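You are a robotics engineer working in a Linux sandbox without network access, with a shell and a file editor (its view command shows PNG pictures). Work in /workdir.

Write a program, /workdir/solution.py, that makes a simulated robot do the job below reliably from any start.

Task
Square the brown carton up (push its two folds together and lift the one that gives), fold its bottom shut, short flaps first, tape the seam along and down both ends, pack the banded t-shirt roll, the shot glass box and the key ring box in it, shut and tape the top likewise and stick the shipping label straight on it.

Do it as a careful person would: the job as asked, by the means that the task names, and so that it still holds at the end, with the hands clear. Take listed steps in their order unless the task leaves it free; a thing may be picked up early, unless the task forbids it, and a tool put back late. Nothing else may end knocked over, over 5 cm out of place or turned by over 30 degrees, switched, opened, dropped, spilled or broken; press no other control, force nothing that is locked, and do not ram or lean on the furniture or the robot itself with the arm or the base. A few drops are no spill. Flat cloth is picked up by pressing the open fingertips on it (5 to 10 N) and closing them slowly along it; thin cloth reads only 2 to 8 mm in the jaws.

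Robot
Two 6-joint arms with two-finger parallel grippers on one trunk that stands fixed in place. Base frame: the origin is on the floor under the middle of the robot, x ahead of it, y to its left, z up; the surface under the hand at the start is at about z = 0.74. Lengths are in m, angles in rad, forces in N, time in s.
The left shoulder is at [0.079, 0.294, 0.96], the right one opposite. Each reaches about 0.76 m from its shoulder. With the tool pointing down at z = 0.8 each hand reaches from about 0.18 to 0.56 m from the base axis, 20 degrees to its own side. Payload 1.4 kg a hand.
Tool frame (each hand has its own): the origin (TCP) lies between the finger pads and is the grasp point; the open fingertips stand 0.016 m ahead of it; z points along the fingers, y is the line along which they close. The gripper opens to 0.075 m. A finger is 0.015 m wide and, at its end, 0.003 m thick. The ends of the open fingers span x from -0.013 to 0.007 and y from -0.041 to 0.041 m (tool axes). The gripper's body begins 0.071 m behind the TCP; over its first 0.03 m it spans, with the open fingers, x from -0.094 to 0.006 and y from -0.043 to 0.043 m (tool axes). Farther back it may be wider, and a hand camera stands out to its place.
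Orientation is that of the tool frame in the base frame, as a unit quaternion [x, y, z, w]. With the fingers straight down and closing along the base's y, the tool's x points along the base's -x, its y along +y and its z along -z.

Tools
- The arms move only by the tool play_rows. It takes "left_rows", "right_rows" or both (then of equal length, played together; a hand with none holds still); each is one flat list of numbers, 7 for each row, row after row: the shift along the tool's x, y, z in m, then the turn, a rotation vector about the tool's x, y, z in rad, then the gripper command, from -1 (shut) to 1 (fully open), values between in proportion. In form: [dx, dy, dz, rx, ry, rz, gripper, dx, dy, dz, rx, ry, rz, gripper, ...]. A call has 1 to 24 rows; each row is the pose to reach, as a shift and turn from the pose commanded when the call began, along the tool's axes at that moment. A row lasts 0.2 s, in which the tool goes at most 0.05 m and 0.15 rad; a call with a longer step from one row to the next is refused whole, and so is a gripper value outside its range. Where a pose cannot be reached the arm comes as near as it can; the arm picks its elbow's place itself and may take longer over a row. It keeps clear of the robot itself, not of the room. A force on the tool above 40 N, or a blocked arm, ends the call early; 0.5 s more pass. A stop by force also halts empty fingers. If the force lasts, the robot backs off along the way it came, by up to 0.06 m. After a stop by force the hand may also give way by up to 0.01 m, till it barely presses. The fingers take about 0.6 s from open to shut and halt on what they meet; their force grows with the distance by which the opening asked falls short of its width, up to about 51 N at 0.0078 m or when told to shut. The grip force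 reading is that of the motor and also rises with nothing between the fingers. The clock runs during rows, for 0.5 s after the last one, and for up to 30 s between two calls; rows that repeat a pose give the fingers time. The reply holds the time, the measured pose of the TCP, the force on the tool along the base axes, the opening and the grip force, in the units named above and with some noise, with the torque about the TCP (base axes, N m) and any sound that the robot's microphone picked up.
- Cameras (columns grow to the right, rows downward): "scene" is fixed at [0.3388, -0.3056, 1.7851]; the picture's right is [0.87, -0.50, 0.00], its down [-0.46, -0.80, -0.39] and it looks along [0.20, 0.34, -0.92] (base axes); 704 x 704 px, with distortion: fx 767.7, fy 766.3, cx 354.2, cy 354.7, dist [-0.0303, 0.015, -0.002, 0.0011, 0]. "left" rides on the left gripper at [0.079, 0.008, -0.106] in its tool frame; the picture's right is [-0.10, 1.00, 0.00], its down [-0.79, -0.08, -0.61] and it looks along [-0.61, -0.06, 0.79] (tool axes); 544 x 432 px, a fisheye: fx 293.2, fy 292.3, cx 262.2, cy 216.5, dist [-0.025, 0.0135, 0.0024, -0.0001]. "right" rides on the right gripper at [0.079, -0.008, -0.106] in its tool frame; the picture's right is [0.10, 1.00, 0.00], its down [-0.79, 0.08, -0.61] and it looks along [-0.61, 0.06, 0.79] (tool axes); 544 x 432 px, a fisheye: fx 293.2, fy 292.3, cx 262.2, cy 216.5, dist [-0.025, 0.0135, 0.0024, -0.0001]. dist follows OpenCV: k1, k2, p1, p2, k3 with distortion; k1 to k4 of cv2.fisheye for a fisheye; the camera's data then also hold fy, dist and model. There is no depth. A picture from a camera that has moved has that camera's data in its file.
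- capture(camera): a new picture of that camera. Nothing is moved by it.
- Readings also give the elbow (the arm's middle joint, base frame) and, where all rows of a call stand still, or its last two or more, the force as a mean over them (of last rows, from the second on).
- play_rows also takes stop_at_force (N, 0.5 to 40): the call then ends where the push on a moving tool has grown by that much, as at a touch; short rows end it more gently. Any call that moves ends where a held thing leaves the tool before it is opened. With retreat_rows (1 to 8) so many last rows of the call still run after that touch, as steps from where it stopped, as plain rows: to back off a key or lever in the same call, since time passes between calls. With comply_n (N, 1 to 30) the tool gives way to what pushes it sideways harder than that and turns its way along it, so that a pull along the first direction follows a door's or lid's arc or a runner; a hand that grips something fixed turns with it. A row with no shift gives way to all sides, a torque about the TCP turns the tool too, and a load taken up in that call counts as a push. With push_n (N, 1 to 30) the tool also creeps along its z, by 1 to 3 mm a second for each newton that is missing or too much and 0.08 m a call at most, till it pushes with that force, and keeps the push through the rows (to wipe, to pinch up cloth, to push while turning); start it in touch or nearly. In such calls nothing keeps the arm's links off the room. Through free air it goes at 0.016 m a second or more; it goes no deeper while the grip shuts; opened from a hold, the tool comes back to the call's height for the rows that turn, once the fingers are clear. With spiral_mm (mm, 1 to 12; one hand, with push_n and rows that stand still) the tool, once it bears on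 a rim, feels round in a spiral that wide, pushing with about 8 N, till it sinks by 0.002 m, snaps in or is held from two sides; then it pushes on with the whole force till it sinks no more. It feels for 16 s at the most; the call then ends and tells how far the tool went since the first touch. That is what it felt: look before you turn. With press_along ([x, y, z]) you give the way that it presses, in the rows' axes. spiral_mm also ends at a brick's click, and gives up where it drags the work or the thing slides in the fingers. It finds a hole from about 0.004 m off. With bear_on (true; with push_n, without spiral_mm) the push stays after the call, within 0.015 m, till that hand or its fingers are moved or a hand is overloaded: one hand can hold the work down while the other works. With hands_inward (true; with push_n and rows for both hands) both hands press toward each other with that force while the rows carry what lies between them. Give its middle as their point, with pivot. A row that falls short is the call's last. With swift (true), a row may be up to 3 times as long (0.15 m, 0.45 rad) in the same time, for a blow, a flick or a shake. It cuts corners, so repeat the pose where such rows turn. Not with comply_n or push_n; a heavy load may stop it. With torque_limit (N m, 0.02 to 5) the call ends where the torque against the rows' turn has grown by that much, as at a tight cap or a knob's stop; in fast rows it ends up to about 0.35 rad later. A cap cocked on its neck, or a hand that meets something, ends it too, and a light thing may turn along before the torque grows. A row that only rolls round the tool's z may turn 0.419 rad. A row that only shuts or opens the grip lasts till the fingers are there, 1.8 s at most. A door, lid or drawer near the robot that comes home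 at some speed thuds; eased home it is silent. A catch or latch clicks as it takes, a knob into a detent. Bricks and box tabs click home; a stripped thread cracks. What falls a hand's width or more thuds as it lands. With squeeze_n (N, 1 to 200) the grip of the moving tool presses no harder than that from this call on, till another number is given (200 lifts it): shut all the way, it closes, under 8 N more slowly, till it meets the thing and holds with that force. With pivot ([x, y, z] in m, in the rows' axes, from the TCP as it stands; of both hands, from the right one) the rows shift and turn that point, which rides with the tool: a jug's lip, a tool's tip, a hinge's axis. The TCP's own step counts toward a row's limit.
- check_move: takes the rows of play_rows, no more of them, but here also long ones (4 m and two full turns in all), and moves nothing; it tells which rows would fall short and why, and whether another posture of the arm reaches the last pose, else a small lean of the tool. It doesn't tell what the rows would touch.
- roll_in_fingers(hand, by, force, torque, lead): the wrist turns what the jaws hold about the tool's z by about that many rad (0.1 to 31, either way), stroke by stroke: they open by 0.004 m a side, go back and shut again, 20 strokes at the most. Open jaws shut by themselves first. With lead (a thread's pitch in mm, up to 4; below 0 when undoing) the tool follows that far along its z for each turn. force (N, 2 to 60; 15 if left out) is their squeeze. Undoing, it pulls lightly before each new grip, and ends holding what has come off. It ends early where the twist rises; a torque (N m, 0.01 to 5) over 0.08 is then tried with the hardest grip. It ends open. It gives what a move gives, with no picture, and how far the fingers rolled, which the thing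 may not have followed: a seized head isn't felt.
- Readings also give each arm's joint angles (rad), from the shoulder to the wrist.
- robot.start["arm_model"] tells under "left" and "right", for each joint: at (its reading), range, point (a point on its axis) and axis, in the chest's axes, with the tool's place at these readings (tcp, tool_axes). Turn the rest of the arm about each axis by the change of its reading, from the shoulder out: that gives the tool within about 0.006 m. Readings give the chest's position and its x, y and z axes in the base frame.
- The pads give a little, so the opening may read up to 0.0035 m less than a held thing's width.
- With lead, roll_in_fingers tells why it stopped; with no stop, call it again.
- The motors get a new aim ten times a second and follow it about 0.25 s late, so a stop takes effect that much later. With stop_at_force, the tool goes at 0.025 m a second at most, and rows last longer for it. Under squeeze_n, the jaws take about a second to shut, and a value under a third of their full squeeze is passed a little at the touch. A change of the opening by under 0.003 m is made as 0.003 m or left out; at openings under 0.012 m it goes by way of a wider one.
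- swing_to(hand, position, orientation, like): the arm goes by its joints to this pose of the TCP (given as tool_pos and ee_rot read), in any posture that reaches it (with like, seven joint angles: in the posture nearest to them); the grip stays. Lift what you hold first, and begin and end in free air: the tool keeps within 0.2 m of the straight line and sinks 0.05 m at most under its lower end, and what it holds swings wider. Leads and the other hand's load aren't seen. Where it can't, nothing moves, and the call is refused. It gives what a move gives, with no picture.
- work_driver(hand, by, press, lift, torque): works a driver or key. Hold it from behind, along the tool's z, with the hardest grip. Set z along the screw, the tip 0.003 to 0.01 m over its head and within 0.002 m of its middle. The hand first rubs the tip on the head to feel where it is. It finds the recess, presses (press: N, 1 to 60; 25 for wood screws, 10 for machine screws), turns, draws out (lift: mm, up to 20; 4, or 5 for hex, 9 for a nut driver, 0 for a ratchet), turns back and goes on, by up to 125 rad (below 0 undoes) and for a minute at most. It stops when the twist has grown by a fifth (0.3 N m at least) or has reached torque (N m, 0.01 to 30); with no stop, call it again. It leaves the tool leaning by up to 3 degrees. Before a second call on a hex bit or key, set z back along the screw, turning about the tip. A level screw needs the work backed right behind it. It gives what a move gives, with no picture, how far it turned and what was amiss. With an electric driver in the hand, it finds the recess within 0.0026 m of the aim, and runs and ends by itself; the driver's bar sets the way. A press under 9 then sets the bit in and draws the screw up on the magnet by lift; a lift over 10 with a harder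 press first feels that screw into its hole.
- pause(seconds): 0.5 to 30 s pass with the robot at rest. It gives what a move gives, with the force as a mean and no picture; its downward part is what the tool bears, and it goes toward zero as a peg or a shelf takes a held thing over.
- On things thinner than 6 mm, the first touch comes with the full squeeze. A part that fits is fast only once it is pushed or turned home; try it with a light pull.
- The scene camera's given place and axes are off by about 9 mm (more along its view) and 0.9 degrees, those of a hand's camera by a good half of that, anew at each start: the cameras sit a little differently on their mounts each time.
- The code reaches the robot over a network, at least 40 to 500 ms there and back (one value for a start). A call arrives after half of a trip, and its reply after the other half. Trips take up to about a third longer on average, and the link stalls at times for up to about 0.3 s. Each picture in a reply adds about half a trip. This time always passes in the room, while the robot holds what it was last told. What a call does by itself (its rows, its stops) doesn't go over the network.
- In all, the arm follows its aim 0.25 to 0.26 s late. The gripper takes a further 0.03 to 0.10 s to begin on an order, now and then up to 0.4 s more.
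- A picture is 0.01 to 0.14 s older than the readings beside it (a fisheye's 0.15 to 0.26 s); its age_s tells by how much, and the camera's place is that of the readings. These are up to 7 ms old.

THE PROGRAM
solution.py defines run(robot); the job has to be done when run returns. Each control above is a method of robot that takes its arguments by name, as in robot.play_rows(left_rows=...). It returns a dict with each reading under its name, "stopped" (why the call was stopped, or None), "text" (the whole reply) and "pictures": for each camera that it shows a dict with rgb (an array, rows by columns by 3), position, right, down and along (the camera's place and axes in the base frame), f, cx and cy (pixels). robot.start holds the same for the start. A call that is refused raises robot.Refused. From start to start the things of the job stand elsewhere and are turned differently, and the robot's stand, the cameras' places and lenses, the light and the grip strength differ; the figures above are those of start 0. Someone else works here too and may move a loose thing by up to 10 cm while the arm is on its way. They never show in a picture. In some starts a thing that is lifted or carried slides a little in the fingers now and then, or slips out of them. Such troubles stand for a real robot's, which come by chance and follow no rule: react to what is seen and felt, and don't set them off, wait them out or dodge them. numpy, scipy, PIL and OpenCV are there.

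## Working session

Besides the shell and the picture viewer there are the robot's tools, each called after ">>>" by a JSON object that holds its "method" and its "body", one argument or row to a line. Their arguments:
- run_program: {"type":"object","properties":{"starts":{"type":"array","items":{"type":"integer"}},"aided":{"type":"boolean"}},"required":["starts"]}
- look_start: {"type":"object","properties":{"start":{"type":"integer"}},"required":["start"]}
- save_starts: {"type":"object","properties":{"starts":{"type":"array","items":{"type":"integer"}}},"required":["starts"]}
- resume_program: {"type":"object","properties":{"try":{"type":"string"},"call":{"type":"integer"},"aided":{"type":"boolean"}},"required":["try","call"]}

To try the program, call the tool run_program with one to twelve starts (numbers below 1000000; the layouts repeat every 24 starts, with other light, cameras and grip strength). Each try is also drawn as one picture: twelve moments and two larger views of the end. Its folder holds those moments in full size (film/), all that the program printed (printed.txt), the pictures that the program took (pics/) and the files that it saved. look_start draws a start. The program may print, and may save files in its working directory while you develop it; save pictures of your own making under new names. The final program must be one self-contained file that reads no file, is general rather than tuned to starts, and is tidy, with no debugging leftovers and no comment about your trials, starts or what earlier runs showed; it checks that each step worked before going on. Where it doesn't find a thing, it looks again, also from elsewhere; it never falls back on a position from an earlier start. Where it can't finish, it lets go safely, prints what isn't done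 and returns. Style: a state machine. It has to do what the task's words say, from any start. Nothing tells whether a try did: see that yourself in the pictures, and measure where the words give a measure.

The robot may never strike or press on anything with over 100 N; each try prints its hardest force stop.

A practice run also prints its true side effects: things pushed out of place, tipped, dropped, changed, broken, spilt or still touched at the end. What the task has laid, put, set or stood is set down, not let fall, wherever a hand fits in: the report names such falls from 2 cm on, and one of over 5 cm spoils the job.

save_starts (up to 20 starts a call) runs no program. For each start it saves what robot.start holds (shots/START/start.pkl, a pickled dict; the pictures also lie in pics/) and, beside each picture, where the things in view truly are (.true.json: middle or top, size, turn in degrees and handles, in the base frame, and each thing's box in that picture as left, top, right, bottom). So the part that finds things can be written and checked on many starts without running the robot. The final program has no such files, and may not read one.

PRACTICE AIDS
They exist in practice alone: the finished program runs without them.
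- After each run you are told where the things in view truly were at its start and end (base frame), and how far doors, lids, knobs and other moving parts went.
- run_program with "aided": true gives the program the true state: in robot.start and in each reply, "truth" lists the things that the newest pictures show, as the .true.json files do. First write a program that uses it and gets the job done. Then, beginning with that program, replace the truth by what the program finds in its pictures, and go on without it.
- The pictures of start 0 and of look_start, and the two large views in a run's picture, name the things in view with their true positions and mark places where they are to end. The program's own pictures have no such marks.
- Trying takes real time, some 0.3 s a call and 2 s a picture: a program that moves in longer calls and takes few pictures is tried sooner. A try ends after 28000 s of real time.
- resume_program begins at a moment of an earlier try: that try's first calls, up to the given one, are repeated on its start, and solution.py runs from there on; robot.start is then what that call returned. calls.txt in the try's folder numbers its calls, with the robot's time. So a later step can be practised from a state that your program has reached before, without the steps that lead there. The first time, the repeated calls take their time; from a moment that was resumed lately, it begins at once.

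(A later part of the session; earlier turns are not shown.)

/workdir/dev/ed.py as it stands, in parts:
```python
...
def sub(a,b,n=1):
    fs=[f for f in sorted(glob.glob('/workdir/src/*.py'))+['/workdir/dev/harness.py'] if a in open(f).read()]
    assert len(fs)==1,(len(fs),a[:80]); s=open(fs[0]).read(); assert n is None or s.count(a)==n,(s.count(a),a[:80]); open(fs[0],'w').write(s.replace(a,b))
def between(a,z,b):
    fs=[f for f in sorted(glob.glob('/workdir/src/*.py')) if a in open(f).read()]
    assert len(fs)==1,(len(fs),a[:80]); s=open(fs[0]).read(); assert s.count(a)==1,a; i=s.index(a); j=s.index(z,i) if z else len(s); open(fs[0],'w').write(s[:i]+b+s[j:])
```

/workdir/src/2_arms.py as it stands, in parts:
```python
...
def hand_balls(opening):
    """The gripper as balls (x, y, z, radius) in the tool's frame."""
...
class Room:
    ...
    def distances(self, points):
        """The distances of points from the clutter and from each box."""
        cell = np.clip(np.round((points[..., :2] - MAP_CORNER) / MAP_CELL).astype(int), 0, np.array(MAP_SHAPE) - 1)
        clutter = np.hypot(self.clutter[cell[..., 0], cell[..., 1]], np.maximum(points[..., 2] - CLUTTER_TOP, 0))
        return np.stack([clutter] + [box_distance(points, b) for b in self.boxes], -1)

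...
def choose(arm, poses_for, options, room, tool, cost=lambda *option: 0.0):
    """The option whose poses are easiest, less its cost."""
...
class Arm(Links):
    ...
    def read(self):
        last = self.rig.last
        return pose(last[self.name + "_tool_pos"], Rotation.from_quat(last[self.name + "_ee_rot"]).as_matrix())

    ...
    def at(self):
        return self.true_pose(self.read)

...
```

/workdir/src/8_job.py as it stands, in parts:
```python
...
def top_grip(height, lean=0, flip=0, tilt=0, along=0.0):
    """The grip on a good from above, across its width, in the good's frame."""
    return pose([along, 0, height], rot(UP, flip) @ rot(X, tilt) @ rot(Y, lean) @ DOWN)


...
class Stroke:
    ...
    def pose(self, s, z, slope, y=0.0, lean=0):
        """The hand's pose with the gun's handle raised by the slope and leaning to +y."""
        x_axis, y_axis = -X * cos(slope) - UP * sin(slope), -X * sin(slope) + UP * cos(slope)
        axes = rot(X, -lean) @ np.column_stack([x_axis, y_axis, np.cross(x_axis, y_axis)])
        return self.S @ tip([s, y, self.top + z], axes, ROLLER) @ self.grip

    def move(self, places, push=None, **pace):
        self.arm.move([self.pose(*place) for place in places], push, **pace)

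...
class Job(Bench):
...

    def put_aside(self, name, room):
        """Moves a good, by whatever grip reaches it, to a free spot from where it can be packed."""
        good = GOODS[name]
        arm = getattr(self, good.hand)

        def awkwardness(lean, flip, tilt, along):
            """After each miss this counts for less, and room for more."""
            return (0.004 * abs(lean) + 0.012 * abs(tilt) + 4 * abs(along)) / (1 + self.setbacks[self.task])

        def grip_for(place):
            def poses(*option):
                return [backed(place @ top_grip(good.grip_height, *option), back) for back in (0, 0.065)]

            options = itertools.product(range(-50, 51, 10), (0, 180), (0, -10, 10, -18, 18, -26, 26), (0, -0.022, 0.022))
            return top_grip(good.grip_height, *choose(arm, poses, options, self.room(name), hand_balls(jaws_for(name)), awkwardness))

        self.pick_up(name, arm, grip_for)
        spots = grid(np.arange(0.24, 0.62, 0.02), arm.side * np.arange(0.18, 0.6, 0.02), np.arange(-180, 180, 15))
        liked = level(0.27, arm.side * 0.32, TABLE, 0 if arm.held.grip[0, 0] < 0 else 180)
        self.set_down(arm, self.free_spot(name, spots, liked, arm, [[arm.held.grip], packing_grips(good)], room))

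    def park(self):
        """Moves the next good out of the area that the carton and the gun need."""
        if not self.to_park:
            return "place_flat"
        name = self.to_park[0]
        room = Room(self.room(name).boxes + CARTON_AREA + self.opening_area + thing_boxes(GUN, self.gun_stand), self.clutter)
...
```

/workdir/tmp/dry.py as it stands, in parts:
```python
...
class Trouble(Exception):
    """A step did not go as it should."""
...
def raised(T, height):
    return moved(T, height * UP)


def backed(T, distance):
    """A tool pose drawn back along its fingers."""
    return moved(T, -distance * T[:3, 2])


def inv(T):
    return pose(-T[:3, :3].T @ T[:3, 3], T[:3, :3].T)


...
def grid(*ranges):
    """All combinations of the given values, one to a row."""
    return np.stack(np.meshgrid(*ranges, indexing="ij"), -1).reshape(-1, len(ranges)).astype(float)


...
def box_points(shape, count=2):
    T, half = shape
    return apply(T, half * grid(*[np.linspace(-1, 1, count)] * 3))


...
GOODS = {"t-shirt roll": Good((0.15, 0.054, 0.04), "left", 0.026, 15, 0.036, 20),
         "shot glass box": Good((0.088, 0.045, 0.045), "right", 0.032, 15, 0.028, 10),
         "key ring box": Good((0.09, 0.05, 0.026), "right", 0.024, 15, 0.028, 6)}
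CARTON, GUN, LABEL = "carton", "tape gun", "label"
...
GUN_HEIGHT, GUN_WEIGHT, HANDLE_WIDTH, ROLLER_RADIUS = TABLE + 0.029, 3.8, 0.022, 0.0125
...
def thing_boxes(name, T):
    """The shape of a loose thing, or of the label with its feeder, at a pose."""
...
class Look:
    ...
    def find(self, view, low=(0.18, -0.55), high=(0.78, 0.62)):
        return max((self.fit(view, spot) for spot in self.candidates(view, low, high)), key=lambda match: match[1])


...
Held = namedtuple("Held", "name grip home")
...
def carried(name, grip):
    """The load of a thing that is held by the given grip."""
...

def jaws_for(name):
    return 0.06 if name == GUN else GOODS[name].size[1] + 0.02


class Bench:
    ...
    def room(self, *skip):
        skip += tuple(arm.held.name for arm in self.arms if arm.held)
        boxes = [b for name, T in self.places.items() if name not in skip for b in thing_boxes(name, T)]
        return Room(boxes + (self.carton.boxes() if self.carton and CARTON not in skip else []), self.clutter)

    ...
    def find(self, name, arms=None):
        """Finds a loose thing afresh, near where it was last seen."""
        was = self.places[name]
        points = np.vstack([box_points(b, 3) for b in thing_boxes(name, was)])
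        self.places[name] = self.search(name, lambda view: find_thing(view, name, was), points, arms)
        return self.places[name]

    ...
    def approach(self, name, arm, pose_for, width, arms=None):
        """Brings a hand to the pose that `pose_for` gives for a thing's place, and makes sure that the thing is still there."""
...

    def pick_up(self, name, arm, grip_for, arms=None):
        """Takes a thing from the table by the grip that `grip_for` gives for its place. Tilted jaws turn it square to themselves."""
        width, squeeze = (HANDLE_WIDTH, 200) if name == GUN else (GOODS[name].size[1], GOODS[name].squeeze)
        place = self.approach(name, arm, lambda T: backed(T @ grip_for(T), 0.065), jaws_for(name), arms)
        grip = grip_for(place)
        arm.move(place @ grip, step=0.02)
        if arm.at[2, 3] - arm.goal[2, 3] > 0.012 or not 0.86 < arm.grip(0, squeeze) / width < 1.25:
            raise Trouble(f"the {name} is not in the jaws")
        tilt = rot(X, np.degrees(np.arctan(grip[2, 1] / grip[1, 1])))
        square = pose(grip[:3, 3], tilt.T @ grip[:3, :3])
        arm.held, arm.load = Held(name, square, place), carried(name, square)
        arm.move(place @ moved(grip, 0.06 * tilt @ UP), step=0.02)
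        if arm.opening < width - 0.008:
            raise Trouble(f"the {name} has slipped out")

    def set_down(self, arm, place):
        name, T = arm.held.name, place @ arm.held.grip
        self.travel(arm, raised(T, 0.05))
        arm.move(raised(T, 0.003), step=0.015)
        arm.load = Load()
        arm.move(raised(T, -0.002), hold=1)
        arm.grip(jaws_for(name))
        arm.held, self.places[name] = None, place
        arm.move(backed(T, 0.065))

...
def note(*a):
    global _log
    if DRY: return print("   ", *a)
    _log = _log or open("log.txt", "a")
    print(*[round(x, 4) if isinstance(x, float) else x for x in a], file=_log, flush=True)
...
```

```bash
cd /workdir; cat dev/ed.py; cat > tmp/e.py <<'EOF'
exec(open('/workdir/dev/ed.py').read())
between('''    def pick_up(self, name, arm, grip_for, arms=None):''', '''    def set_down(self, arm, place):''', '''    def take_hold(self, name, arm, grip_for, arms=None):
        """Shuts a hand on a thing on the table, by the grip that `grip_for` gives for its place."""
        width, squeeze = (HANDLE_WIDTH, 200) if name == GUN else (GOODS[name].size[1], GOODS[name].squeeze)
        place = self.approach(name, arm, lambda T: backed(T @ grip_for(T), 0.065), jaws_for(name), arms)
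        grip = grip_for(place)
        arm.move(place @ grip, step=0.02)
        if arm.at[2, 3] - arm.goal[2, 3] > 0.012 or abs(arm.grip(0, squeeze) - width) > 0.006 + 0.02 * abs(grip[2, 1]):
            raise Trouble(f"the {name} is not in the jaws")
        return Held(name, grip, place)

    def pick_up(self, name, arm, grip_for, arms=None):
        arm.held = self.take_hold(name, arm, grip_for, arms)
        arm.load, width = carried(name, arm.held.grip), arm.opening
        arm.move(raised(arm.goal, 0.06), step=0.02)
        if arm.opening < width - 0.008:
            raise Trouble(f"the {name} has slipped out")

    def drag(self, name, arm, grip):
        """Draws a good over the table with tilted jaws, which could not lift it."""
        T = dragged(self.take_hold(name, arm, lambda place: grip).home, grip) @ grip
        arm.move(T, step=0.01, hold=1)
        arm.grip(jaws_for(name))
        arm.move(backed(T, 0.065))
        self.places[name] = T @ inv(grip)
        self.find(name)

''')
sub('''def jaws_for(name):''', '''def dragged(place, grip):
    """Where a good gets to when it is drawn toward a hand that is tilted across it."""
    return place @ pose(-0.11 * grip[1, 2] * Y)


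def jaws_for(name):''')
between('''    def put_aside(self, name, room):''', '''        spots = grid(np.arange(0.24, 0.62, 0.02), arm.side''', '''    def put_aside(self, name, room):
        """Moves a good to a free spot from where it can be packed. If it is hemmed in, it is first drawn out."""
        good, around = GOODS[name], self.room(name)
        arm = getattr(self, good.hand)

        def grip_for(place, tilts=(0,)):
            def poses(*option):
                grip = top_grip(good.grip_height, *option)
                return [backed(place @ grip, 0.065), place @ grip, dragged(place, grip) @ grip]

            def cost(lean, flip, tilt, along):
                """After each miss an awkward grip counts for less, and room for more."""
                clear = around.distances(box_points(thing_boxes(name, dragged(place, top_grip(0, lean, flip, tilt)))[0], 4)).min()
                return (0.004 * abs(lean) + 0.01 * abs(tilt) + 4 * abs(along)) / (1 + self.setbacks[self.task]) + 40 * max(0.005 - clear, 0)

            options = itertools.product(range(-50, 51, 10), (0, 180), tilts, (0, -0.022, 0.022))
            return top_grip(good.grip_height, *choose(arm, poses, options, around, hand_balls(jaws_for(name)), cost))

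        for _ in range(3):
            grip = grip_for(self.places[name], (0, -18, 18, -26, 26))
            if abs(grip[2, 1]) < 0.1:
                break
            note("drag", name, grip[:3, 2])
            self.drag(name, arm, grip)
        self.pick_up(name, arm, grip_for)
''')
EOF
python3 tmp/e.py; sed -n '/def put_aside/,/def park/p' src/8_job.py; sed -n 60,140p dev/dryrun
```

```text
import glob
def sub(a,b,n=1):
    fs=[f for f in sorted(glob.glob('/workdir/src/*.py'))+['/workdir/dev/harness.py'] if a in open(f).read()]
    assert len(fs)==1,(len(fs),a[:80]); s=open(fs[0]).read(); assert n is None or s.count(a)==n,(s.count(a),a[:80]); open(fs[0],'w').write(s.replace(a,b))
def between(a,z,b):
    fs=[f for f in sorted(glob.glob('/workdir/src/*.py')) if a in open(f).read()]
    assert len(fs)==1,(len(fs),a[:80]); s=open(fs[0]).read(); assert s.count(a)==1,a; i=s.index(a); j=s.index(z,i) if z else len(s); open(fs[0],'w').write(s[:i]+b+s[j:])
    def put_aside(self, name, room):
        """Moves a good to a free spot from where it can be packed. If it is hemmed in, it is first drawn out."""
        good, around = GOODS[name], self.room(name)
        arm = getattr(self, good.hand)

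        def grip_for(place, tilts=(0,)):
            def poses(*option):
                grip = top_grip(good.grip_height, *option)
                return [backed(place @ grip, 0.065), place @ grip, dragged(place, grip) @ grip]

            def cost(lean, flip, tilt, along):
                """After each miss an awkward grip counts for less, and room for more."""
                clear = around.distances(box_points(thing_boxes(name, dragged(place, top_grip(0, lean, flip, tilt)))[0], 4)).min()
                return (0.004 * abs(lean) + 0.01 * abs(tilt) + 4 * abs(along)) / (1 + self.setbacks[self.task]) + 40 * max(0.005 - clear, 0)

            options = itertools.product(range(-50, 51, 10), (0, 180), tilts, (0, -0.022, 0.022))
            return top_grip(good.grip_height, *choose(arm, poses, options, around, hand_balls(jaws_for(name)), cost))

        for _ in range(3):
            grip = grip_for(self.places[name], (0, -18, 18, -26, 26))
            if abs(grip[2, 1]) < 0.1:
                break
            note("drag", name, grip[:3, 2])
            self.drag(name, arm, grip)
        self.pick_up(name, arm, grip_for)
        spots = grid(np.arange(0.24, 0.62, 0.02), arm.side * np.arange(0.18, 0.6, 0.02), np.arange(-180, 180, 15))
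        liked = level(0.27, arm.side * 0.32, TABLE, 0 if arm.held.grip[0, 0] < 0 else 180)
        self.set_down(arm, self.free_spot(name, spots, liked, arm, [[arm.held.grip], packing_grips(good)], room))

    def park(self):
                if a.push[2]<-3.9 and 'beside_wall' not in L: G=raised(G,0.0065)
        if JOB.state=='prise' and a.name=='right' and G[2,3]>0.79: G=raised(G,-0.01)
        T=Links(a.side).forward(a.solve(G)[0])[0]
        self.robot._r.state=self.last={**self.last,a.name+'_tool_pos':T[:3,3],a.name+'_ee_rot':Rotation.from_matrix(T[:3,:3]).as_quat()}
Rig.play=_ideal
def _cal(self):
    for arm in self.arms: self.swing_out(arm)
    for arm in self.arms:
        for T in Links(arm.side).forward(CALIBRATION_POSTURES)[0]: self.travel(arm,T,0.0,0.015)
        self.swing_out(arm)
    dice=np.random.default_rng(SEED); self.eyes.calibration=Calibration(np.concatenate([np.zeros(6),*[np.r_[np.zeros(6),ERR*np.clip(dice.normal(size=9),-1.6,1.6)] for _ in 'lr']]))
    for arm in self.arms: arm.adopt(self.eyes.calibration.links[arm.side])
    return 'survey'
Job.calibrate=_cal; ERR=globals().get('ERR',1.0); USE_TRUTH={"flat","carton","thing","gun","label"}
def find_carton(view,guess,*a): return guess
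_ft=find_thing
def find_thing(view,name,was=None,*a):
    if sys._getframe(1).f_code.co_name=='in_carton': return None
    if was is not None: return None if name==LABEL and JOB.right.opening<0.01 and JOB.state=='label' and sys._getframe(1).f_code.co_name=='label' else was
    T=MAPS[SEED][1][name] if SEED in MAPS else _ft(view,name)
    if T is None: T=_real['find_thing'](view,name)
    return level(0.56,0.31,GUN_HEIGHT,0) if T is None and name==GUN else T
MAPS=pickle.load(open('/workdir/tmp/maps.pkl','rb'))
def clutter_map(views,boxes):
    cells=grid(*[c+MAP_CELL*np.arange(n) for c,n in zip(MAP_CORNER,MAP_SHAPE)]); o=OFFSET
    x,y=(cells-o).T
    bad=((x>0.445)&(y<-0.29))|((y>0.48)&(x>0.28)&(x<0.52))|((x>0.735)&(y<0.25))
    if SEED in MAPS: bad=(MAPS[SEED][0].ravel()==0)&(cells[:,0]>0.22)&~((cells[:,0]<0.425+o[0])&(cells[:,1]<-0.25))
    return cv2.distanceTransform((~bad).reshape(MAP_SHAPE).astype(np.uint8),cv2.DIST_L2,5)*MAP_CELL
for a in sys.argv[1:]:
    if '=' in a: continue
    SEED=int(a); f=Fake(int(a)); w=np.array([t['centre'][:2] for t in f.truth if t['name']=='silicone wrap'] or [[0.472,-0.315]])
    OFFSET=np.array([w[:,0].min()-0.472,w[:,1].max()+0.315]); t0=time.time(); print('start',a,OFFSET)
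    try: run(f)
    except Exception: pass
    print('    cpu %.0f'%(time.time()-t0))
```

```bash
cd /workdir; sed -i "s/f.f_code.co_name!='pick_up'/f.f_code.co_name!='take_hold'/; s/in('pick_up','set_down')/in('pick_up','set_down','take_hold','drag')/" dev/dryrun; grep -n "pick_up" dev/harness.py; time X='SHOW=("drag",) STOP_AT="place_flat"' dev/dryall $(seq 0 23) | grep -v "^start" -B1 | cut -c1-140
```

```text
start 0 [0. 0.]
    !!CLUTTER park 1773:take_hold<pick_up<put_aside right -0.004
    !!CLUTTER park 1773:grip<take_hold<pick_up<put_aside right -0.004
    == END place_flat #68 t=123
start 1 [0.   0.05]
    drag shot glass box [ 0.     0.309 -0.951]
    !!HIT park 1773:take_hold<drag<put_aside right label -0.006
    !!HIT park 1773:grip<take_hold<drag<put_aside right label -0.002
    !!CLUTTER park 1773:drag<put_aside right -0.003
    == END place_flat #85 t=157
start 2 [-0.05 -0.05]
    == END place_flat #69 t=133
start 3 [ 0.  -0.1]
    == END place_flat #67 t=124
start 4 [0. 0.]
    drag shot glass box [ 0.     0.309 -0.951]
    == END place_flat #77 t=145
start 5 [-0.05  0.05]
    == END place_flat #68 t=133
start 6 [-0.05  0.05]
    drag shot glass box [ 0.    -0.309 -0.951]
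    == END place_flat #77 t=144
start 7 [-0.05 -0.1 ]
    == END place_flat #68 t=136
start 8 [-0.05  0.  ]
    !!HIT park 1773:pick_up<put_aside right label -0.001
    == END place_flat #57 t=115
start 9 [-0.05 -0.05]
    == END place_flat #56 t=107
start 10 [ 0.  -0.1]
    == END place_flat #67 t=122
start 11 [-0.05 -0.05]
    == END place_flat #67 t=124
start 12 [ 0.   -0.15]
    drag shot glass box [-0.643 -0.336 -0.689]
    == END place_flat #87 t=163
start 13 [0. 0.]
    == END place_flat #68 t=131
start 14 [0. 0.]
    == END place_flat #69 t=128
start 15 [-0.05 -0.1 ]
    == END place_flat #70 t=130
start 16 [-0.05 -0.05]
    == END place_flat #67 t=127
start 17 [ 0.  -0.1]
    == END place_flat #58 t=112
start 18 [-0.05  0.  ]
    == END place_flat #67 t=123
start 19 [-0.05 -0.05]
    drag t-shirt roll [ 0.     0.309 -0.951]
    == END place_flat #76 t=136
start 20 [-0.05 -0.05]
    == END place_flat #56 t=112
start 21 [0. 0.]
    == END place_flat #59 t=112
start 22 [-0.05  0.  ]
    drag key ring box [ 0.     0.309 -0.951]
    == END place_flat #67 t=131
start 23 [-0.05  0.  ]
    == END place_flat #71 t=134
real	1m57.750s
user	3m42.472s
sys	0m7.455s
```

```bash
cd /workdir; dev/build 130:337:78 CHECKS=False 'STOP_AT="place_flat"'
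```

```text
resume 130_start337 call 78 ck_0078_park.pkl
```

>>> {"method": "resume_program", "body": {
  "try": "130_start337",
  "call": 78
}}

```text
start 337: the program ran to its end; ended at 244 s after 42 calls; force stops 0; side effects: none; picture: runs/132_start337/film.png
truly, at the start (base frame, m): banded t-shirt roll middle [0.426, 0.371, 0.76], turned 81.0 degrees; brown carton inside top [0.511, 0.166, 0.818], turned -107.0 degrees; shot glass box middle [0.591, -0.169, 0.762], turned -99.0 degrees; key ring box middle [0.406, -0.133, 0.753], turned -25.0 degrees; shipping label middle [0.681, -0.152, 0.815], turned -90.0 degrees; silicone wrap middle [0.472, -0.348, 0.772], turned -90.0 degrees; brown carton back bottom flap middle [0.424, 0.036, 0.751], turned to 0.0 degrees (shut 90.0, open 0.0); brown carton front bottom flap middle [0.468, 0.179, 0.742], turned to 0.0 degrees (shut 90.0, open 0.0); brown carton left bottom flap middle [0.481, 0.206, 0.748], turned to 0.0 degrees (shut 90.0, open 0.0); brown carton right bottom flap middle [0.419, 0.006, 0.744], turned to -0.0 degrees (shut 90.0, open 0.0); silicone wrap middle [0.472, -0.265, 0.772], turned -90.0 degrees; white shot glass middle [0.467, -0.626, 0.78], turned -90.0 degrees; oven rack middle [0.532, -0.49, 0.799], turned -90.0 degrees; silicone wrap middle [0.555, -0.348, 0.772], turned -90.0 degrees; brown carton back wall middle [0.509, 0.009, 0.751], turned to 178.0 degrees (shut 90.0, open 0.0); brown carton left wall middle [0.562, 0.181, 0.748], turned to 2.0 degrees (shut 90.0, open 0.0)
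truly, at the end (base frame, m): banded t-shirt roll middle [0.3, 0.319, 0.76], turned 1.0 degrees; brown carton inside top [0.511, 0.166, 0.818], turned -107.0 degrees; shot glass box middle [0.28, -0.316, 0.762], turned -120.0 degrees; key ring box middle [0.303, -0.418, 0.753], turned 0.0 degrees; shipping label middle [0.681, -0.152, 0.815], turned -90.0 degrees; silicone wrap middle [0.472, -0.348, 0.772], turned -90.0 degrees; brown carton left bottom flap middle [0.481, 0.206, 0.748], turned to 0.0 degrees (shut 90.0, open 0.0); brown carton front bottom flap middle [0.468, 0.179, 0.742], turned to 0.0 degrees (shut 90.0, open 0.0); silicone wrap middle [0.472, -0.265, 0.772], turned -90.0 degrees; oven rack middle [0.532, -0.49, 0.799], turned -90.0 degrees; silicone wrap middle [0.555, -0.348, 0.772], turned -90.0 degrees; white shot glass middle [0.467, -0.626, 0.78], turned -90.0 degrees; silicone wrap middle [0.555, -0.265, 0.772], turned -90.0 degrees; brown carton left wall middle [0.562, 0.181, 0.748], turned to 2.0 degrees (shut 90.0, open 0.0); folded printed t-shirt middle [0.394, 0.61, 0.771], turned -89.0 degrees; folded printed t-shirt middle [0.388, 0.616, 0.792], turned -90.0 degrees
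truly, parts that move: brown carton back bottom flap turns from 90 (shut) to 0 (open) degrees: 0 at the start, 0 to 0 on the way, 0 at the end; brown carton front bottom flap turns from 90 (shut) to 0 (open) degrees: 0 at the start, 0 to 0 on the way, 0 at the end; brown carton left bottom flap turns from 90 (shut) to 0 (open) degrees: 0 at the start, 0 to 0 on the way, 0 at the end; brown carton right bottom flap turns from 90 (shut) to 0 (open) degrees: -0 at the start, -0 to -0 on the way, -0 at the end; brown carton back wall turns from 90 (shut) to 0 (open) degrees: 178 at the start, 178 to 178 on the way, 178 at the end; brown carton left wall turns from 90 (shut) to 0 (open) degrees: 2 at the start, 2 to 2 on the way, 2 at the end; brown carton right top flap turns from 90 (shut) to 0 (open) degrees: -0 at the start, -0 to -0 on the way, -0 at the end; brown carton back top flap turns from 90 (shut) to 0 (open) degrees: 0 at the start, 0 to 0 on the way, 0 at the end
```

```bash
cd /workdir; d=$(ls -d runs/132_*); cat $d/log.txt | cut -c1-160; grep " r " $d/moves.txt | cut -c1-150 | head -24;  dev/build 130:341:101 CHECKS=False 'STOP_AT="place_flat"'
```

```text
== park #78 t=158
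  #79 scene find_thing shot glass box [ 0.589 -0.168  0.74 ] yaw -99.4 (0.3s)
drag shot glass box [ 0.     0.309 -0.951]
  #82 right still_there shot glass box 0.86 [1.8 1.8 0.3]
  #89 scene find_thing shot glass box [ 0.559 -0.166  0.74 ] yaw -99.7 (0.3s)
drag shot glass box [ 0.     0.309 -0.951]
  #91 right still_there shot glass box 0.88 [ 3.1 -1.3  0.3]
  #98 scene find_thing shot glass box [ 0.53  -0.164  0.74 ] yaw -99.7 (0.3s)
  #100 right still_there shot glass box 0.9 [ 3.  -0.8  0.6]
spot shot glass box [   0.28   -0.32 -120.  ] 0.054 0.36
== park #108 t=220
  #109 scene find_thing key ring box [ 0.404 -0.132  0.74 ] yaw -25.2 (0.4s)
  #112 right still_there key ring box 0.92 [ 1.  -0.6  0. ]
spot key ring box [ 0.3  -0.42  0.  ] 0.027 0.26
== park #120 t=244
== END place_flat #120 t=244
#80 park 1773 r 1 at [ 330 -368  868] F [-3  0  0] q [-0.24  0.43  0.    1.81  1.07  1.59  0.01] gap 0.065 miss 1
#81 park 1773 r 16 at [ 569 -165  836] F [ 2 -1  1] q [0.23 0.71 0.   1.47 0.61 1.71 1.96] gap 0.065 miss 2
#83 park 1773 r 4 at [ 587 -167  775] F [-8  0  2] q [0.22 0.88 0.   1.42 0.48 1.71 1.96] gap 0.065 miss 4
#84 park 1773 r 5 at [ 589 -166  775] F [-2  0  1] q [0.22 0.88 0.   1.42 0.48 1.7  1.95] gap 0.0511 miss 4
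#85 park 1773 r 5 at [ 564 -162  777] F [4 0 0] q [0.24 0.79 0.   1.6  0.37 1.72 1.97] gap 0.0509 miss 10
#86 park 1773 r 5 at [ 560 -164  774] F [1 0 1] q [0.24 0.79 0.   1.61 0.38 1.72 1.97] gap 0.065 miss 5
#87 park 1773 r 2 at [ 535 -160  832] F [ 8  3 -2] q [0.26 0.61 0.   1.66 0.53 1.72 1.99] gap 0.065 miss 2
#88 park 1773 r 15 at [ 315 -303 1003] F [1 0 1] q [ 0.   -0.23  0.    1.92  1.1   1.59  0.02] gap 0.065 miss 1
#90 park 1773 r 13 at [ 538 -163  838] F [-8 -5  0] q [ 0.43  0.76  0.    1.36  0.69  1.76 -0.98] gap 0.065 miss 4
#92 park 1773 r 4 at [ 558 -165  774] F [-9 -3  2] q [ 0.41  0.94  0.    1.31  0.56  1.76 -1.  ] gap 0.065 miss 3
#93 park 1773 r 5 at [ 559 -166  775] F [-2  0 -1] q [ 0.41  0.94  0.    1.31  0.56  1.76 -1.  ] gap 0.0519 miss 3
#94 park 1773 r 5 at [ 533 -161  776] F [4 1 0] q [ 0.44  0.84  0.    1.5   0.45  1.78 -0.98] gap 0.0511 miss 8
#95 park 1773 r 5 at [ 532 -160  776] F [2 1 0] q [ 0.45  0.84  0.    1.5   0.45  1.78 -0.98] gap 0.0652 miss 8
#96 park 1773 r 2 at [ 508 -157  835] F [1 0 0] q [ 0.48  0.68  0.    1.53  0.62  1.78 -0.95] gap 0.0652 miss 3
#97 park 1773 r 13 at [ 315 -303 1002] F [4 1 2] q [ 0.01 -0.23  0.    1.92  1.1   1.59  0.02] gap 0.0652 miss 1
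#99 park 1773 r 13 at [ 527 -174  837] F [8 2 0] q [ 0.31  0.87  0.    1.12  1.01  1.44 -1.07] gap 0.0652 miss 2
#101 park 1773 r 4 at [ 531 -164  774] F [0 1 1] q [ 0.33  0.97  0.    1.18  0.84  1.44 -1.06] gap 0.0652 miss 2
#102 park 1773 r 5 at [ 529 -164  771] F [-2 -1  0] q [ 0.33  0.98  0.    1.18  0.84  1.44 -1.06] gap 0.0446 miss 2
#103 park 1773 r 3 at [ 528 -163  828] F [-4 -1 -3] q [ 0.33  0.91  0.    1.08  1.02  1.44 -1.06] gap 0.0446 miss 4
#104 park 1773 r 12 at [ 280 -319  821] F [-2  0  0] q [-0.01 -0.04  0.    2.52  0.52  1.44 -1.05] gap 0.0446 miss 1
#105 park 1773 r 4 at [ 280 -319  776] F [ 3  1 -1] q [-0.01  0.13  0.    2.6   0.27  1.44 -1.04] gap 0.0446 miss 2
#106 park 1773 r 2 at [ 279 -318  772] F [0 0 4] q [-0.01  0.14  0.    2.6   0.25  1.44 -1.04] gap 0.0446 miss 3
#107 park 1773 r 5 at [ 279 -318  772] F [ 0 -1  1] q [-0.01  0.14  0.    2.6   0.25  1.43 -1.04] gap 0.0646 miss 3
#108 park 1773 r 2 at [ 272 -330  835] F [ 1  1 -3] q [-0.06 -0.1   0.    2.51  0.61  1.44 -1.1 ] gap 0.0646 miss 3
resume 130_start341 call 101 ck_0101_park.pkl
```

>>> {"method": "resume_program", "body": {
  "try": "130_start341",
  "call": 101
}}

```text
start 341: the program ran to its end; ended at 221 s after 13 calls; force stops 0; side effects: none; picture: runs/133_start341/film.png
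truly, at the start (base frame, m): banded t-shirt roll middle [0.305, 0.055, 0.76], turned -91.0 degrees; brown carton inside top [0.43, 0.189, 0.818], turned -86.0 degrees; shot glass box middle [0.469, -0.14, 0.762], turned -164.0 degrees; key ring box middle [0.297, -0.179, 0.753], turned -123.0 degrees; shipping label middle [0.622, -0.125, 0.815], turned -90.0 degrees; brown carton left bottom flap middle [0.387, 0.216, 0.748], turned to 0.0 degrees (shut 90.0, open 0.0); brown carton front bottom flap middle [0.386, 0.185, 0.742], turned to 0.0 degrees (shut 90.0, open 0.0); white shot glass middle [0.417, -0.626, 0.78], turned -90.0 degrees; silicone wrap middle [0.422, -0.348, 0.772], turned -90.0 degrees; oven rack middle [0.482, -0.49, 0.799], turned -90.0 degrees; brown carton left wall middle [0.472, 0.222, 0.748], turned to 2.0 degrees (shut 90.0, open 0.0); silicone wrap middle [0.505, -0.348, 0.772], turned -90.0 degrees; brown carton back bottom flap middle [0.397, 0.036, 0.751], turned to 0.0 degrees (shut 90.0, open 0.0); silicone wrap middle [0.422, -0.265, 0.772], turned -90.0 degrees; brown carton right bottom flap middle [0.403, 0.006, 0.744], turned to -0.0 degrees (shut 90.0, open 0.0); brown carton back wall middle [0.486, 0.042, 0.751], turned to 178.0 degrees (shut 90.0, open 0.0)
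truly, at the end (base frame, m): banded t-shirt roll middle [0.282, 0.318, 0.76], turned 59.0 degrees; brown carton inside top [0.43, 0.189, 0.818], turned -86.0 degrees; shot glass box middle [0.283, -0.3, 0.762], turned 165.0 degrees; key ring box middle [0.264, -0.399, 0.753], turned 106.0 degrees; shipping label middle [0.622, -0.125, 0.815], turned -90.0 degrees; silicone wrap middle [0.422, -0.348, 0.772], turned -90.0 degrees; brown carton left bottom flap middle [0.387, 0.216, 0.748], turned to 0.0 degrees (shut 90.0, open 0.0); brown carton front bottom flap middle [0.386, 0.185, 0.742], turned to 0.0 degrees (shut 90.0, open 0.0); silicone wrap middle [0.422, -0.265, 0.772], turned -90.0 degrees; oven rack middle [0.482, -0.49, 0.799], turned -90.0 degrees; white shot glass middle [0.417, -0.626, 0.78], turned -90.0 degrees; silicone wrap middle [0.505, -0.348, 0.772], turned -90.0 degrees; brown carton left wall middle [0.472, 0.222, 0.748], turned to 2.0 degrees (shut 90.0, open 0.0); silicone wrap middle [0.505, -0.265, 0.772], turned -90.0 degrees; folded printed t-shirt middle [0.338, 0.616, 0.792], turned -90.0 degrees; folded printed t-shirt middle [0.344, 0.61, 0.771], turned -89.0 degrees
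truly, parts that move: brown carton left bottom flap turns from 90 (shut) to 0 (open) degrees: 0 at the start, 0 to 0 on the way, 0 at the end; brown carton front bottom flap turns from 90 (shut) to 0 (open) degrees: 0 at the start, 0 to 0 on the way, 0 at the end; brown carton left wall turns from 90 (shut) to 0 (open) degrees: 2 at the start, 2 to 2 on the way, 2 at the end; brown carton back bottom flap turns from 90 (shut) to 0 (open) degrees: 0 at the start, 0 to 0 on the way, 0 at the end; brown carton right bottom flap turns from 90 (shut) to 0 (open) degrees: -0 at the start, -0 to -0 on the way, -0 at the end; brown carton back wall turns from 90 (shut) to 0 (open) degrees: 178 at the start, 178 to 178 on the way, 178 at the end; brown carton left top flap turns from 90 (shut) to 0 (open) degrees: 0 at the start, 0 to 0 on the way, 0 at the end; brown carton right wall turns from 90 (shut) to 0 (open) degrees: 2 at the start, 2 to 2 on the way, 2 at the end
```

```bash
cd /workdir; d=$(ls -d runs/133_*); cat $d/log.txt | cut -c1-160
```

```text
== park #101 t=194
  #103 scene find_thing key ring box [ 0.211 -0.162  0.74 ] yaw -122.8 (0.6s)
  #106 right still_there key ring box 0.89 [ 0.3  0.4 -0.8]
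spot key ring box [  0.26  -0.4  105.  ] 0.028 0.26
== park #114 t=221
== END place_flat #114 t=221
```

```bash
cd /workdir; cp -r src tmp/src_133; dev/build CHECKS=False
```

```text
(no output)
```

>>> {"method": "run_program", "body": {
  "starts": [348,349,350,351,352,353,354,355,358,361,364,366]
}}

```text
start 348: the program ran to its end; ended at 1171 s after 566 calls; force stops 0; side effects: none; picture: runs/134_start348/film.png
truly, at the start (base frame, m): banded t-shirt roll middle [0.302, 0.196, 0.76], turned -132.0 degrees; brown carton inside top [0.461, -0.014, 0.818], turned -98.0 degrees; shot glass box middle [0.69, -0.098, 0.762], turned 157.0 degrees; key ring box middle [0.31, -0.321, 0.753], turned -178.0 degrees; shipping label middle [0.664, -0.368, 0.815], turned -101.0 degrees; brown carton back bottom flap middle [0.397, -0.156, 0.751], turned to 0.0 degrees (shut 90.0, open 0.0); brown carton left bottom flap middle [0.425, 0.022, 0.748], turned to 0.0 degrees (shut 90.0, open 0.0); brown carton back wall middle [0.485, -0.168, 0.751], turned to 178.0 degrees (shut 90.0, open 0.0); brown carton front bottom flap middle [0.417, -0.008, 0.742], turned to 0.0 degrees (shut 90.0, open 0.0); brown carton left wall middle [0.509, 0.01, 0.748], turned to 2.0 degrees (shut 90.0, open 0.0); brown carton back top flap middle [0.573, -0.18, 0.751], turned to 0.0 degrees (shut 90.0, open 0.0); silicone wrap middle [0.472, -0.465, 0.772], turned -90.0 degrees; folded printed t-shirt middle [0.388, 0.416, 0.792], turned -90.0 degrees; folded printed t-shirt middle [0.394, 0.41, 0.771], turned -89.0 degrees; brown carton left top flap middle [0.593, -0.001, 0.748], turned to 0.0 degrees (shut 90.0, open 0.0); brown carton front top flap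 middle [0.593, -0.032, 0.742], turned to 0.0 degrees (shut 90.0, open 0.0)
truly, at the end (base frame, m): brown carton middle [0.383, 0.078, 0.792], turned 28.0 degrees; shipping label middle [0.412, 0.03, 0.845], turned -63.0 degrees; folded printed t-shirt middle [0.388, 0.416, 0.792], turned -90.0 degrees; folded printed t-shirt middle [0.394, 0.41, 0.771], turned -89.0 degrees; folded printed t-shirt middle [0.397, 0.414, 0.75], turned -91.0 degrees; silicone wrap middle [0.472, -0.465, 0.772], turned -90.0 degrees; silicone wrap middle [0.472, -0.548, 0.772], turned -90.0 degrees; silicone wrap middle [0.555, -0.465, 0.772], turned -90.0 degrees; silicone wrap middle [0.555, -0.548, 0.772], turned -90.0 degrees; brown carton front top flap middle [0.4, 0.044, 0.843], turned to 90.2 degrees (shut 90.0, open 0.0); brown carton left top flap middle [0.358, -0.022, 0.839], turned to 89.9 degrees (shut 90.0, open 0.0); brown carton left wall middle [0.324, -0.04, 0.792], turned to 89.7 degrees (shut 90.0, open 0.0); brown carton back top flap middle [0.437, -0.024, 0.843], turned to 90.1 degrees (shut 90.0, open 0.0); brown carton back wall middle [0.455, -0.058, 0.792], turned to 90.3 degrees (shut 90.0, open 0.0); brown carton right top flap middle [0.48, 0.042, 0.839], turned to 89.9 degrees (shut 90.0, open 0.0)
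truly, parts that move: brown carton back bottom flap turns from 90 (shut) to 0 (open) degrees: 0 at the start, -8.9 to 90.3 on the way, 90 at the end; brown carton left bottom flap turns from 90 (shut) to 0 (open) degrees: 0 at the start, -1.8 to 98.1 on the way, 89.7 at the end; brown carton back wall turns from 90 (shut) to 0 (open) degrees: 178 at the start, 45 to 178 on the way, 90.3 at the end; brown carton front bottom flap turns from 90 (shut) to 0 (open) degrees: 0 at the start, -8.1 to 90.3 on the way, 90 at the end; brown carton left wall turns from 90 (shut) to 0 (open) degrees: 2 at the start, 2 to 135 on the way, 89.7 at the end; brown carton back top flap turns from 90 (shut) to 0 (open) degrees: 0 at the start, -2.3 to 90.3 on the way, 90.1 at the end; brown carton left top flap turns from 90 (shut) to 0 (open) degrees: 0 at the start, 0 to 95 on the way, 89.9 at the end; brown carton front top flap turns from 90 (shut) to 0 (open) degrees: 0 at the start, -1.1 to 90.3 on the way, 90.2 at the end

start 349: the program ran to its end; ended at 1229 s after 561 calls; force stops 0; side effects: none; picture: runs/134_start349/film.png
truly, at the start (base frame, m): banded t-shirt roll middle [0.314, 0.216, 0.76], turned -97.0 degrees; brown carton inside top [0.496, 0.183, 0.818], turned -98.0 degrees; shot glass box middle [0.525, -0.204, 0.762], turned -136.0 degrees; key ring box middle [0.378, -0.249, 0.753], turned 62.0 degrees; shipping label middle [0.637, -0.191, 0.815], turned -101.0 degrees; brown carton left bottom flap middle [0.46, 0.218, 0.748], turned to 0.0 degrees (shut 90.0, open 0.0); brown carton front bottom flap middle [0.452, 0.189, 0.742], turned to 0.0 degrees (shut 90.0, open 0.0); silicone wrap middle [0.472, -0.398, 0.772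], turned -90.0 degrees; brown carton back bottom flap middle [0.431, 0.04, 0.751], turned to 0.0 degrees (shut 90.0, open 0.0); brown carton left wall middle [0.544, 0.206, 0.748], turned to 2.0 degrees (shut 90.0, open 0.0); silicone wrap middle [0.472, -0.315, 0.772], turned -90.0 degrees; brown carton right bottom flap middle [0.43, 0.01, 0.744], turned to -0.0 degrees (shut 90.0, open 0.0); brown carton back wall middle [0.519, 0.028, 0.751], turned to 178.0 degrees (shut 90.0, open 0.0); silicone wrap middle [0.555, -0.398, 0.772], turned -90.0 degrees; oven rack middle [0.532, -0.54, 0.799], turned -90.0 degrees; white shot glass middle [0.467, -0.676, 0.78], turned -90.0 degrees
truly, at the end (base frame, m): brown carton middle [0.386, 0.08, 0.792], turned 28.0 degrees; shipping label middle [0.412, 0.031, 0.845], turned -62.0 degrees; folded printed t-shirt middle [0.388, 0.566, 0.792], turned -90.0 degrees; silicone wrap middle [0.472, -0.398, 0.772], turned -90.0 degrees; silicone wrap middle [0.472, -0.315, 0.772], turned -90.0 degrees; folded printed t-shirt middle [0.394, 0.56, 0.771], turned -89.0 degrees; folded printed t-shirt middle [0.397, 0.565, 0.75], turned -91.0 degrees; silicone wrap middle [0.555, -0.398, 0.772], turned -90.0 degrees; silicone wrap middle [0.555, -0.315, 0.772], turned -90.0 degrees; oven rack middle [0.532, -0.54, 0.799], turned -90.0 degrees; brown carton front top flap middle [0.404, 0.047, 0.843], turned to 90.2 degrees (shut 90.0, open 0.0); brown carton left top flap middle [0.362, -0.019, 0.839], turned to 89.9 degrees (shut 90.0, open 0.0); brown carton left wall middle [0.328, -0.037, 0.792], turned to 89.5 degrees (shut 90.0, open 0.0); white shot glass middle [0.467, -0.676, 0.78], turned -90.0 degrees; brown carton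 back top flap middle [0.441, -0.021, 0.843], turned to 90.1 degrees (shut 90.0, open 0.0); brown carton back wall middle [0.459, -0.055, 0.792], turned to 90.5 degrees (shut 90.0, open 0.0)
truly, parts that move: brown carton left bottom flap turns from 90 (shut) to 0 (open) degrees: 0 at the start, -2.8 to 97 on the way, 89.7 at the end; brown carton front bottom flap turns from 90 (shut) to 0 (open) degrees: 0 at the start, -7.7 to 90.3 on the way, 90 at the end; brown carton back bottom flap turns from 90 (shut) to 0 (open) degrees: 0 at the start, -7.3 to 90.3 on the way, 90 at the end; brown carton left wall turns from 90 (shut) to 0 (open) degrees: 2 at the start, 2 to 135 on the way, 89.5 at the end; brown carton right bottom flap turns from 90 (shut) to 0 (open) degrees: -0 at the start, -0.1 to 90 on the way, 89.7 at the end; brown carton back wall turns from 90 (shut) to 0 (open) degrees: 178 at the start, 45 to 178 on the way, 90.5 at the end; brown carton right wall turns from 90 (shut) to 0 (open) degrees: 2 at the start, 2 to 135 on the way, 89.5 at the end; brown carton right top flap turns from 90 (shut) to 0 (open) degrees: -0 at the start, -1.2 to 94.9 on the way, 89.9 at the end

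start 350: the program ran to its end; ended at 1697 s after 616 calls; force stops 0; side effects: none; picture: runs/134_start350/film.png
truly, at the start (base frame, m): banded t-shirt roll middle [0.453, 0.376, 0.76], turned 15.0 degrees; brown carton inside top [0.418, 0.174, 0.818], turned -88.0 degrees; shot glass box middle [0.525, -0.192, 0.762], turned -73.0 degrees; key ring box middle [0.381, -0.274, 0.753], turned 41.0 degrees; shipping label middle [0.641, -0.197, 0.815], turned -86.0 degrees; brown carton left bottom flap middle [0.377, 0.202, 0.748], turned to 0.0 degrees (shut 90.0, open 0.0); brown carton front bottom flap middle [0.374, 0.172, 0.742], turned to 0.0 degrees (shut 90.0, open 0.0); brown carton left wall middle [0.462, 0.205, 0.748], turned to 2.0 degrees (shut 90.0, open 0.0); silicone wrap middle [0.472, -0.398, 0.772], turned -90.0 degrees; brown carton back bottom flap middle [0.38, 0.022, 0.751], turned to 0.0 degrees (shut 90.0, open 0.0); brown carton left top flap middle [0.547, 0.209, 0.748], turned to 0.0 degrees (shut 90.0, open 0.0); silicone wrap middle [0.472, -0.315, 0.772], turned -90.0 degrees; brown carton front top flap middle [0.552, 0.179, 0.742], turned to 0.0 degrees (shut 90.0, open 0.0); brown carton right bottom flap middle [0.385, -0.008, 0.744], turned to -0.0 degrees (shut 90.0, open 0.0); brown carton back wall middle [0.468, 0.025, 0.751], turned to 178.0 degrees (shut 90.0, open 0.0); brown carton right wall middle [0.47, -0.005, 0.744], turned to 2.0 degrees (shut 90.0, open 0.0)
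truly, at the end (base frame, m): brown carton middle [0.388, 0.078, 0.792], turned 29.0 degrees; shipping label middle [0.414, 0.03, 0.845], turned -61.0 degrees; silicone wrap middle [0.472, -0.398, 0.772], turned -90.0 degrees; folded printed t-shirt middle [0.388, 0.566, 0.792], turned -90.0 degrees; silicone wrap middle [0.472, -0.315, 0.772], turned -90.0 degrees; folded printed t-shirt middle [0.394, 0.56, 0.771], turned -89.0 degrees; folded printed t-shirt middle [0.397, 0.565, 0.75], turned -91.0 degrees; silicone wrap middle [0.555, -0.398, 0.772], turned -90.0 degrees; silicone wrap middle [0.555, -0.315, 0.772], turned -90.0 degrees; oven rack middle [0.532, -0.54, 0.799], turned -90.0 degrees; brown carton front top flap middle [0.406, 0.044, 0.843], turned to 90.2 degrees (shut 90.0, open 0.0); brown carton left wall middle [0.331, -0.041, 0.792], turned to 89.6 degrees (shut 90.0, open 0.0); brown carton left top flap middle [0.364, -0.023, 0.839], turned to 89.9 degrees (shut 90.0, open 0.0); white shot glass middle [0.467, -0.676, 0.78], turned -90.0 degrees; brown carton back top flap middle [0.444, -0.023, 0.843], turned to 90.1 degrees (shut 90.0, open 0.0); brown carton back wall middle [0.462, -0.057, 0.792], turned to 90.4 degrees (shut 90.0, open 0.0)
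truly, parts that move: brown carton left bottom flap turns from 90 (shut) to 0 (open) degrees: 0 at the start, -0.9 to 96.6 on the way, 89.7 at the end; brown carton front bottom flap turns from 90 (shut) to 0 (open) degrees: 0 at the start, -8 to 90.3 on the way, 90 at the end; brown carton left wall turns from 90 (shut) to 0 (open) degrees: 2 at the start, 2 to 135 on the way, 89.6 at the end; brown carton back bottom flap turns from 90 (shut) to 0 (open) degrees: 0 at the start, -7.4 to 90.3 on the way, 90 at the end; brown carton left top flap turns from 90 (shut) to 0 (open) degrees: 0 at the start, 0 to 92 on the way, 89.9 at the end; brown carton front top flap turns from 90 (shut) to 0 (open) degrees: 0 at the start, -1.5 to 90.3 on the way, 90.2 at the end; brown carton right bottom flap turns from 90 (shut) to 0 (open) degrees: -0 at the start, -0.3 to 91.3 on the way, 89.7 at the end; brown carton back wall turns from 90 (shut) to 0 (open) degrees: 178 at the start, 45 to 178 on the way, 90.4 at the end
tape: the tape does not take hold

start 351: the program ran to its end; ended at 1195 s after 543 calls; force stops 0; side effects: none; picture: runs/134_start351/film.png
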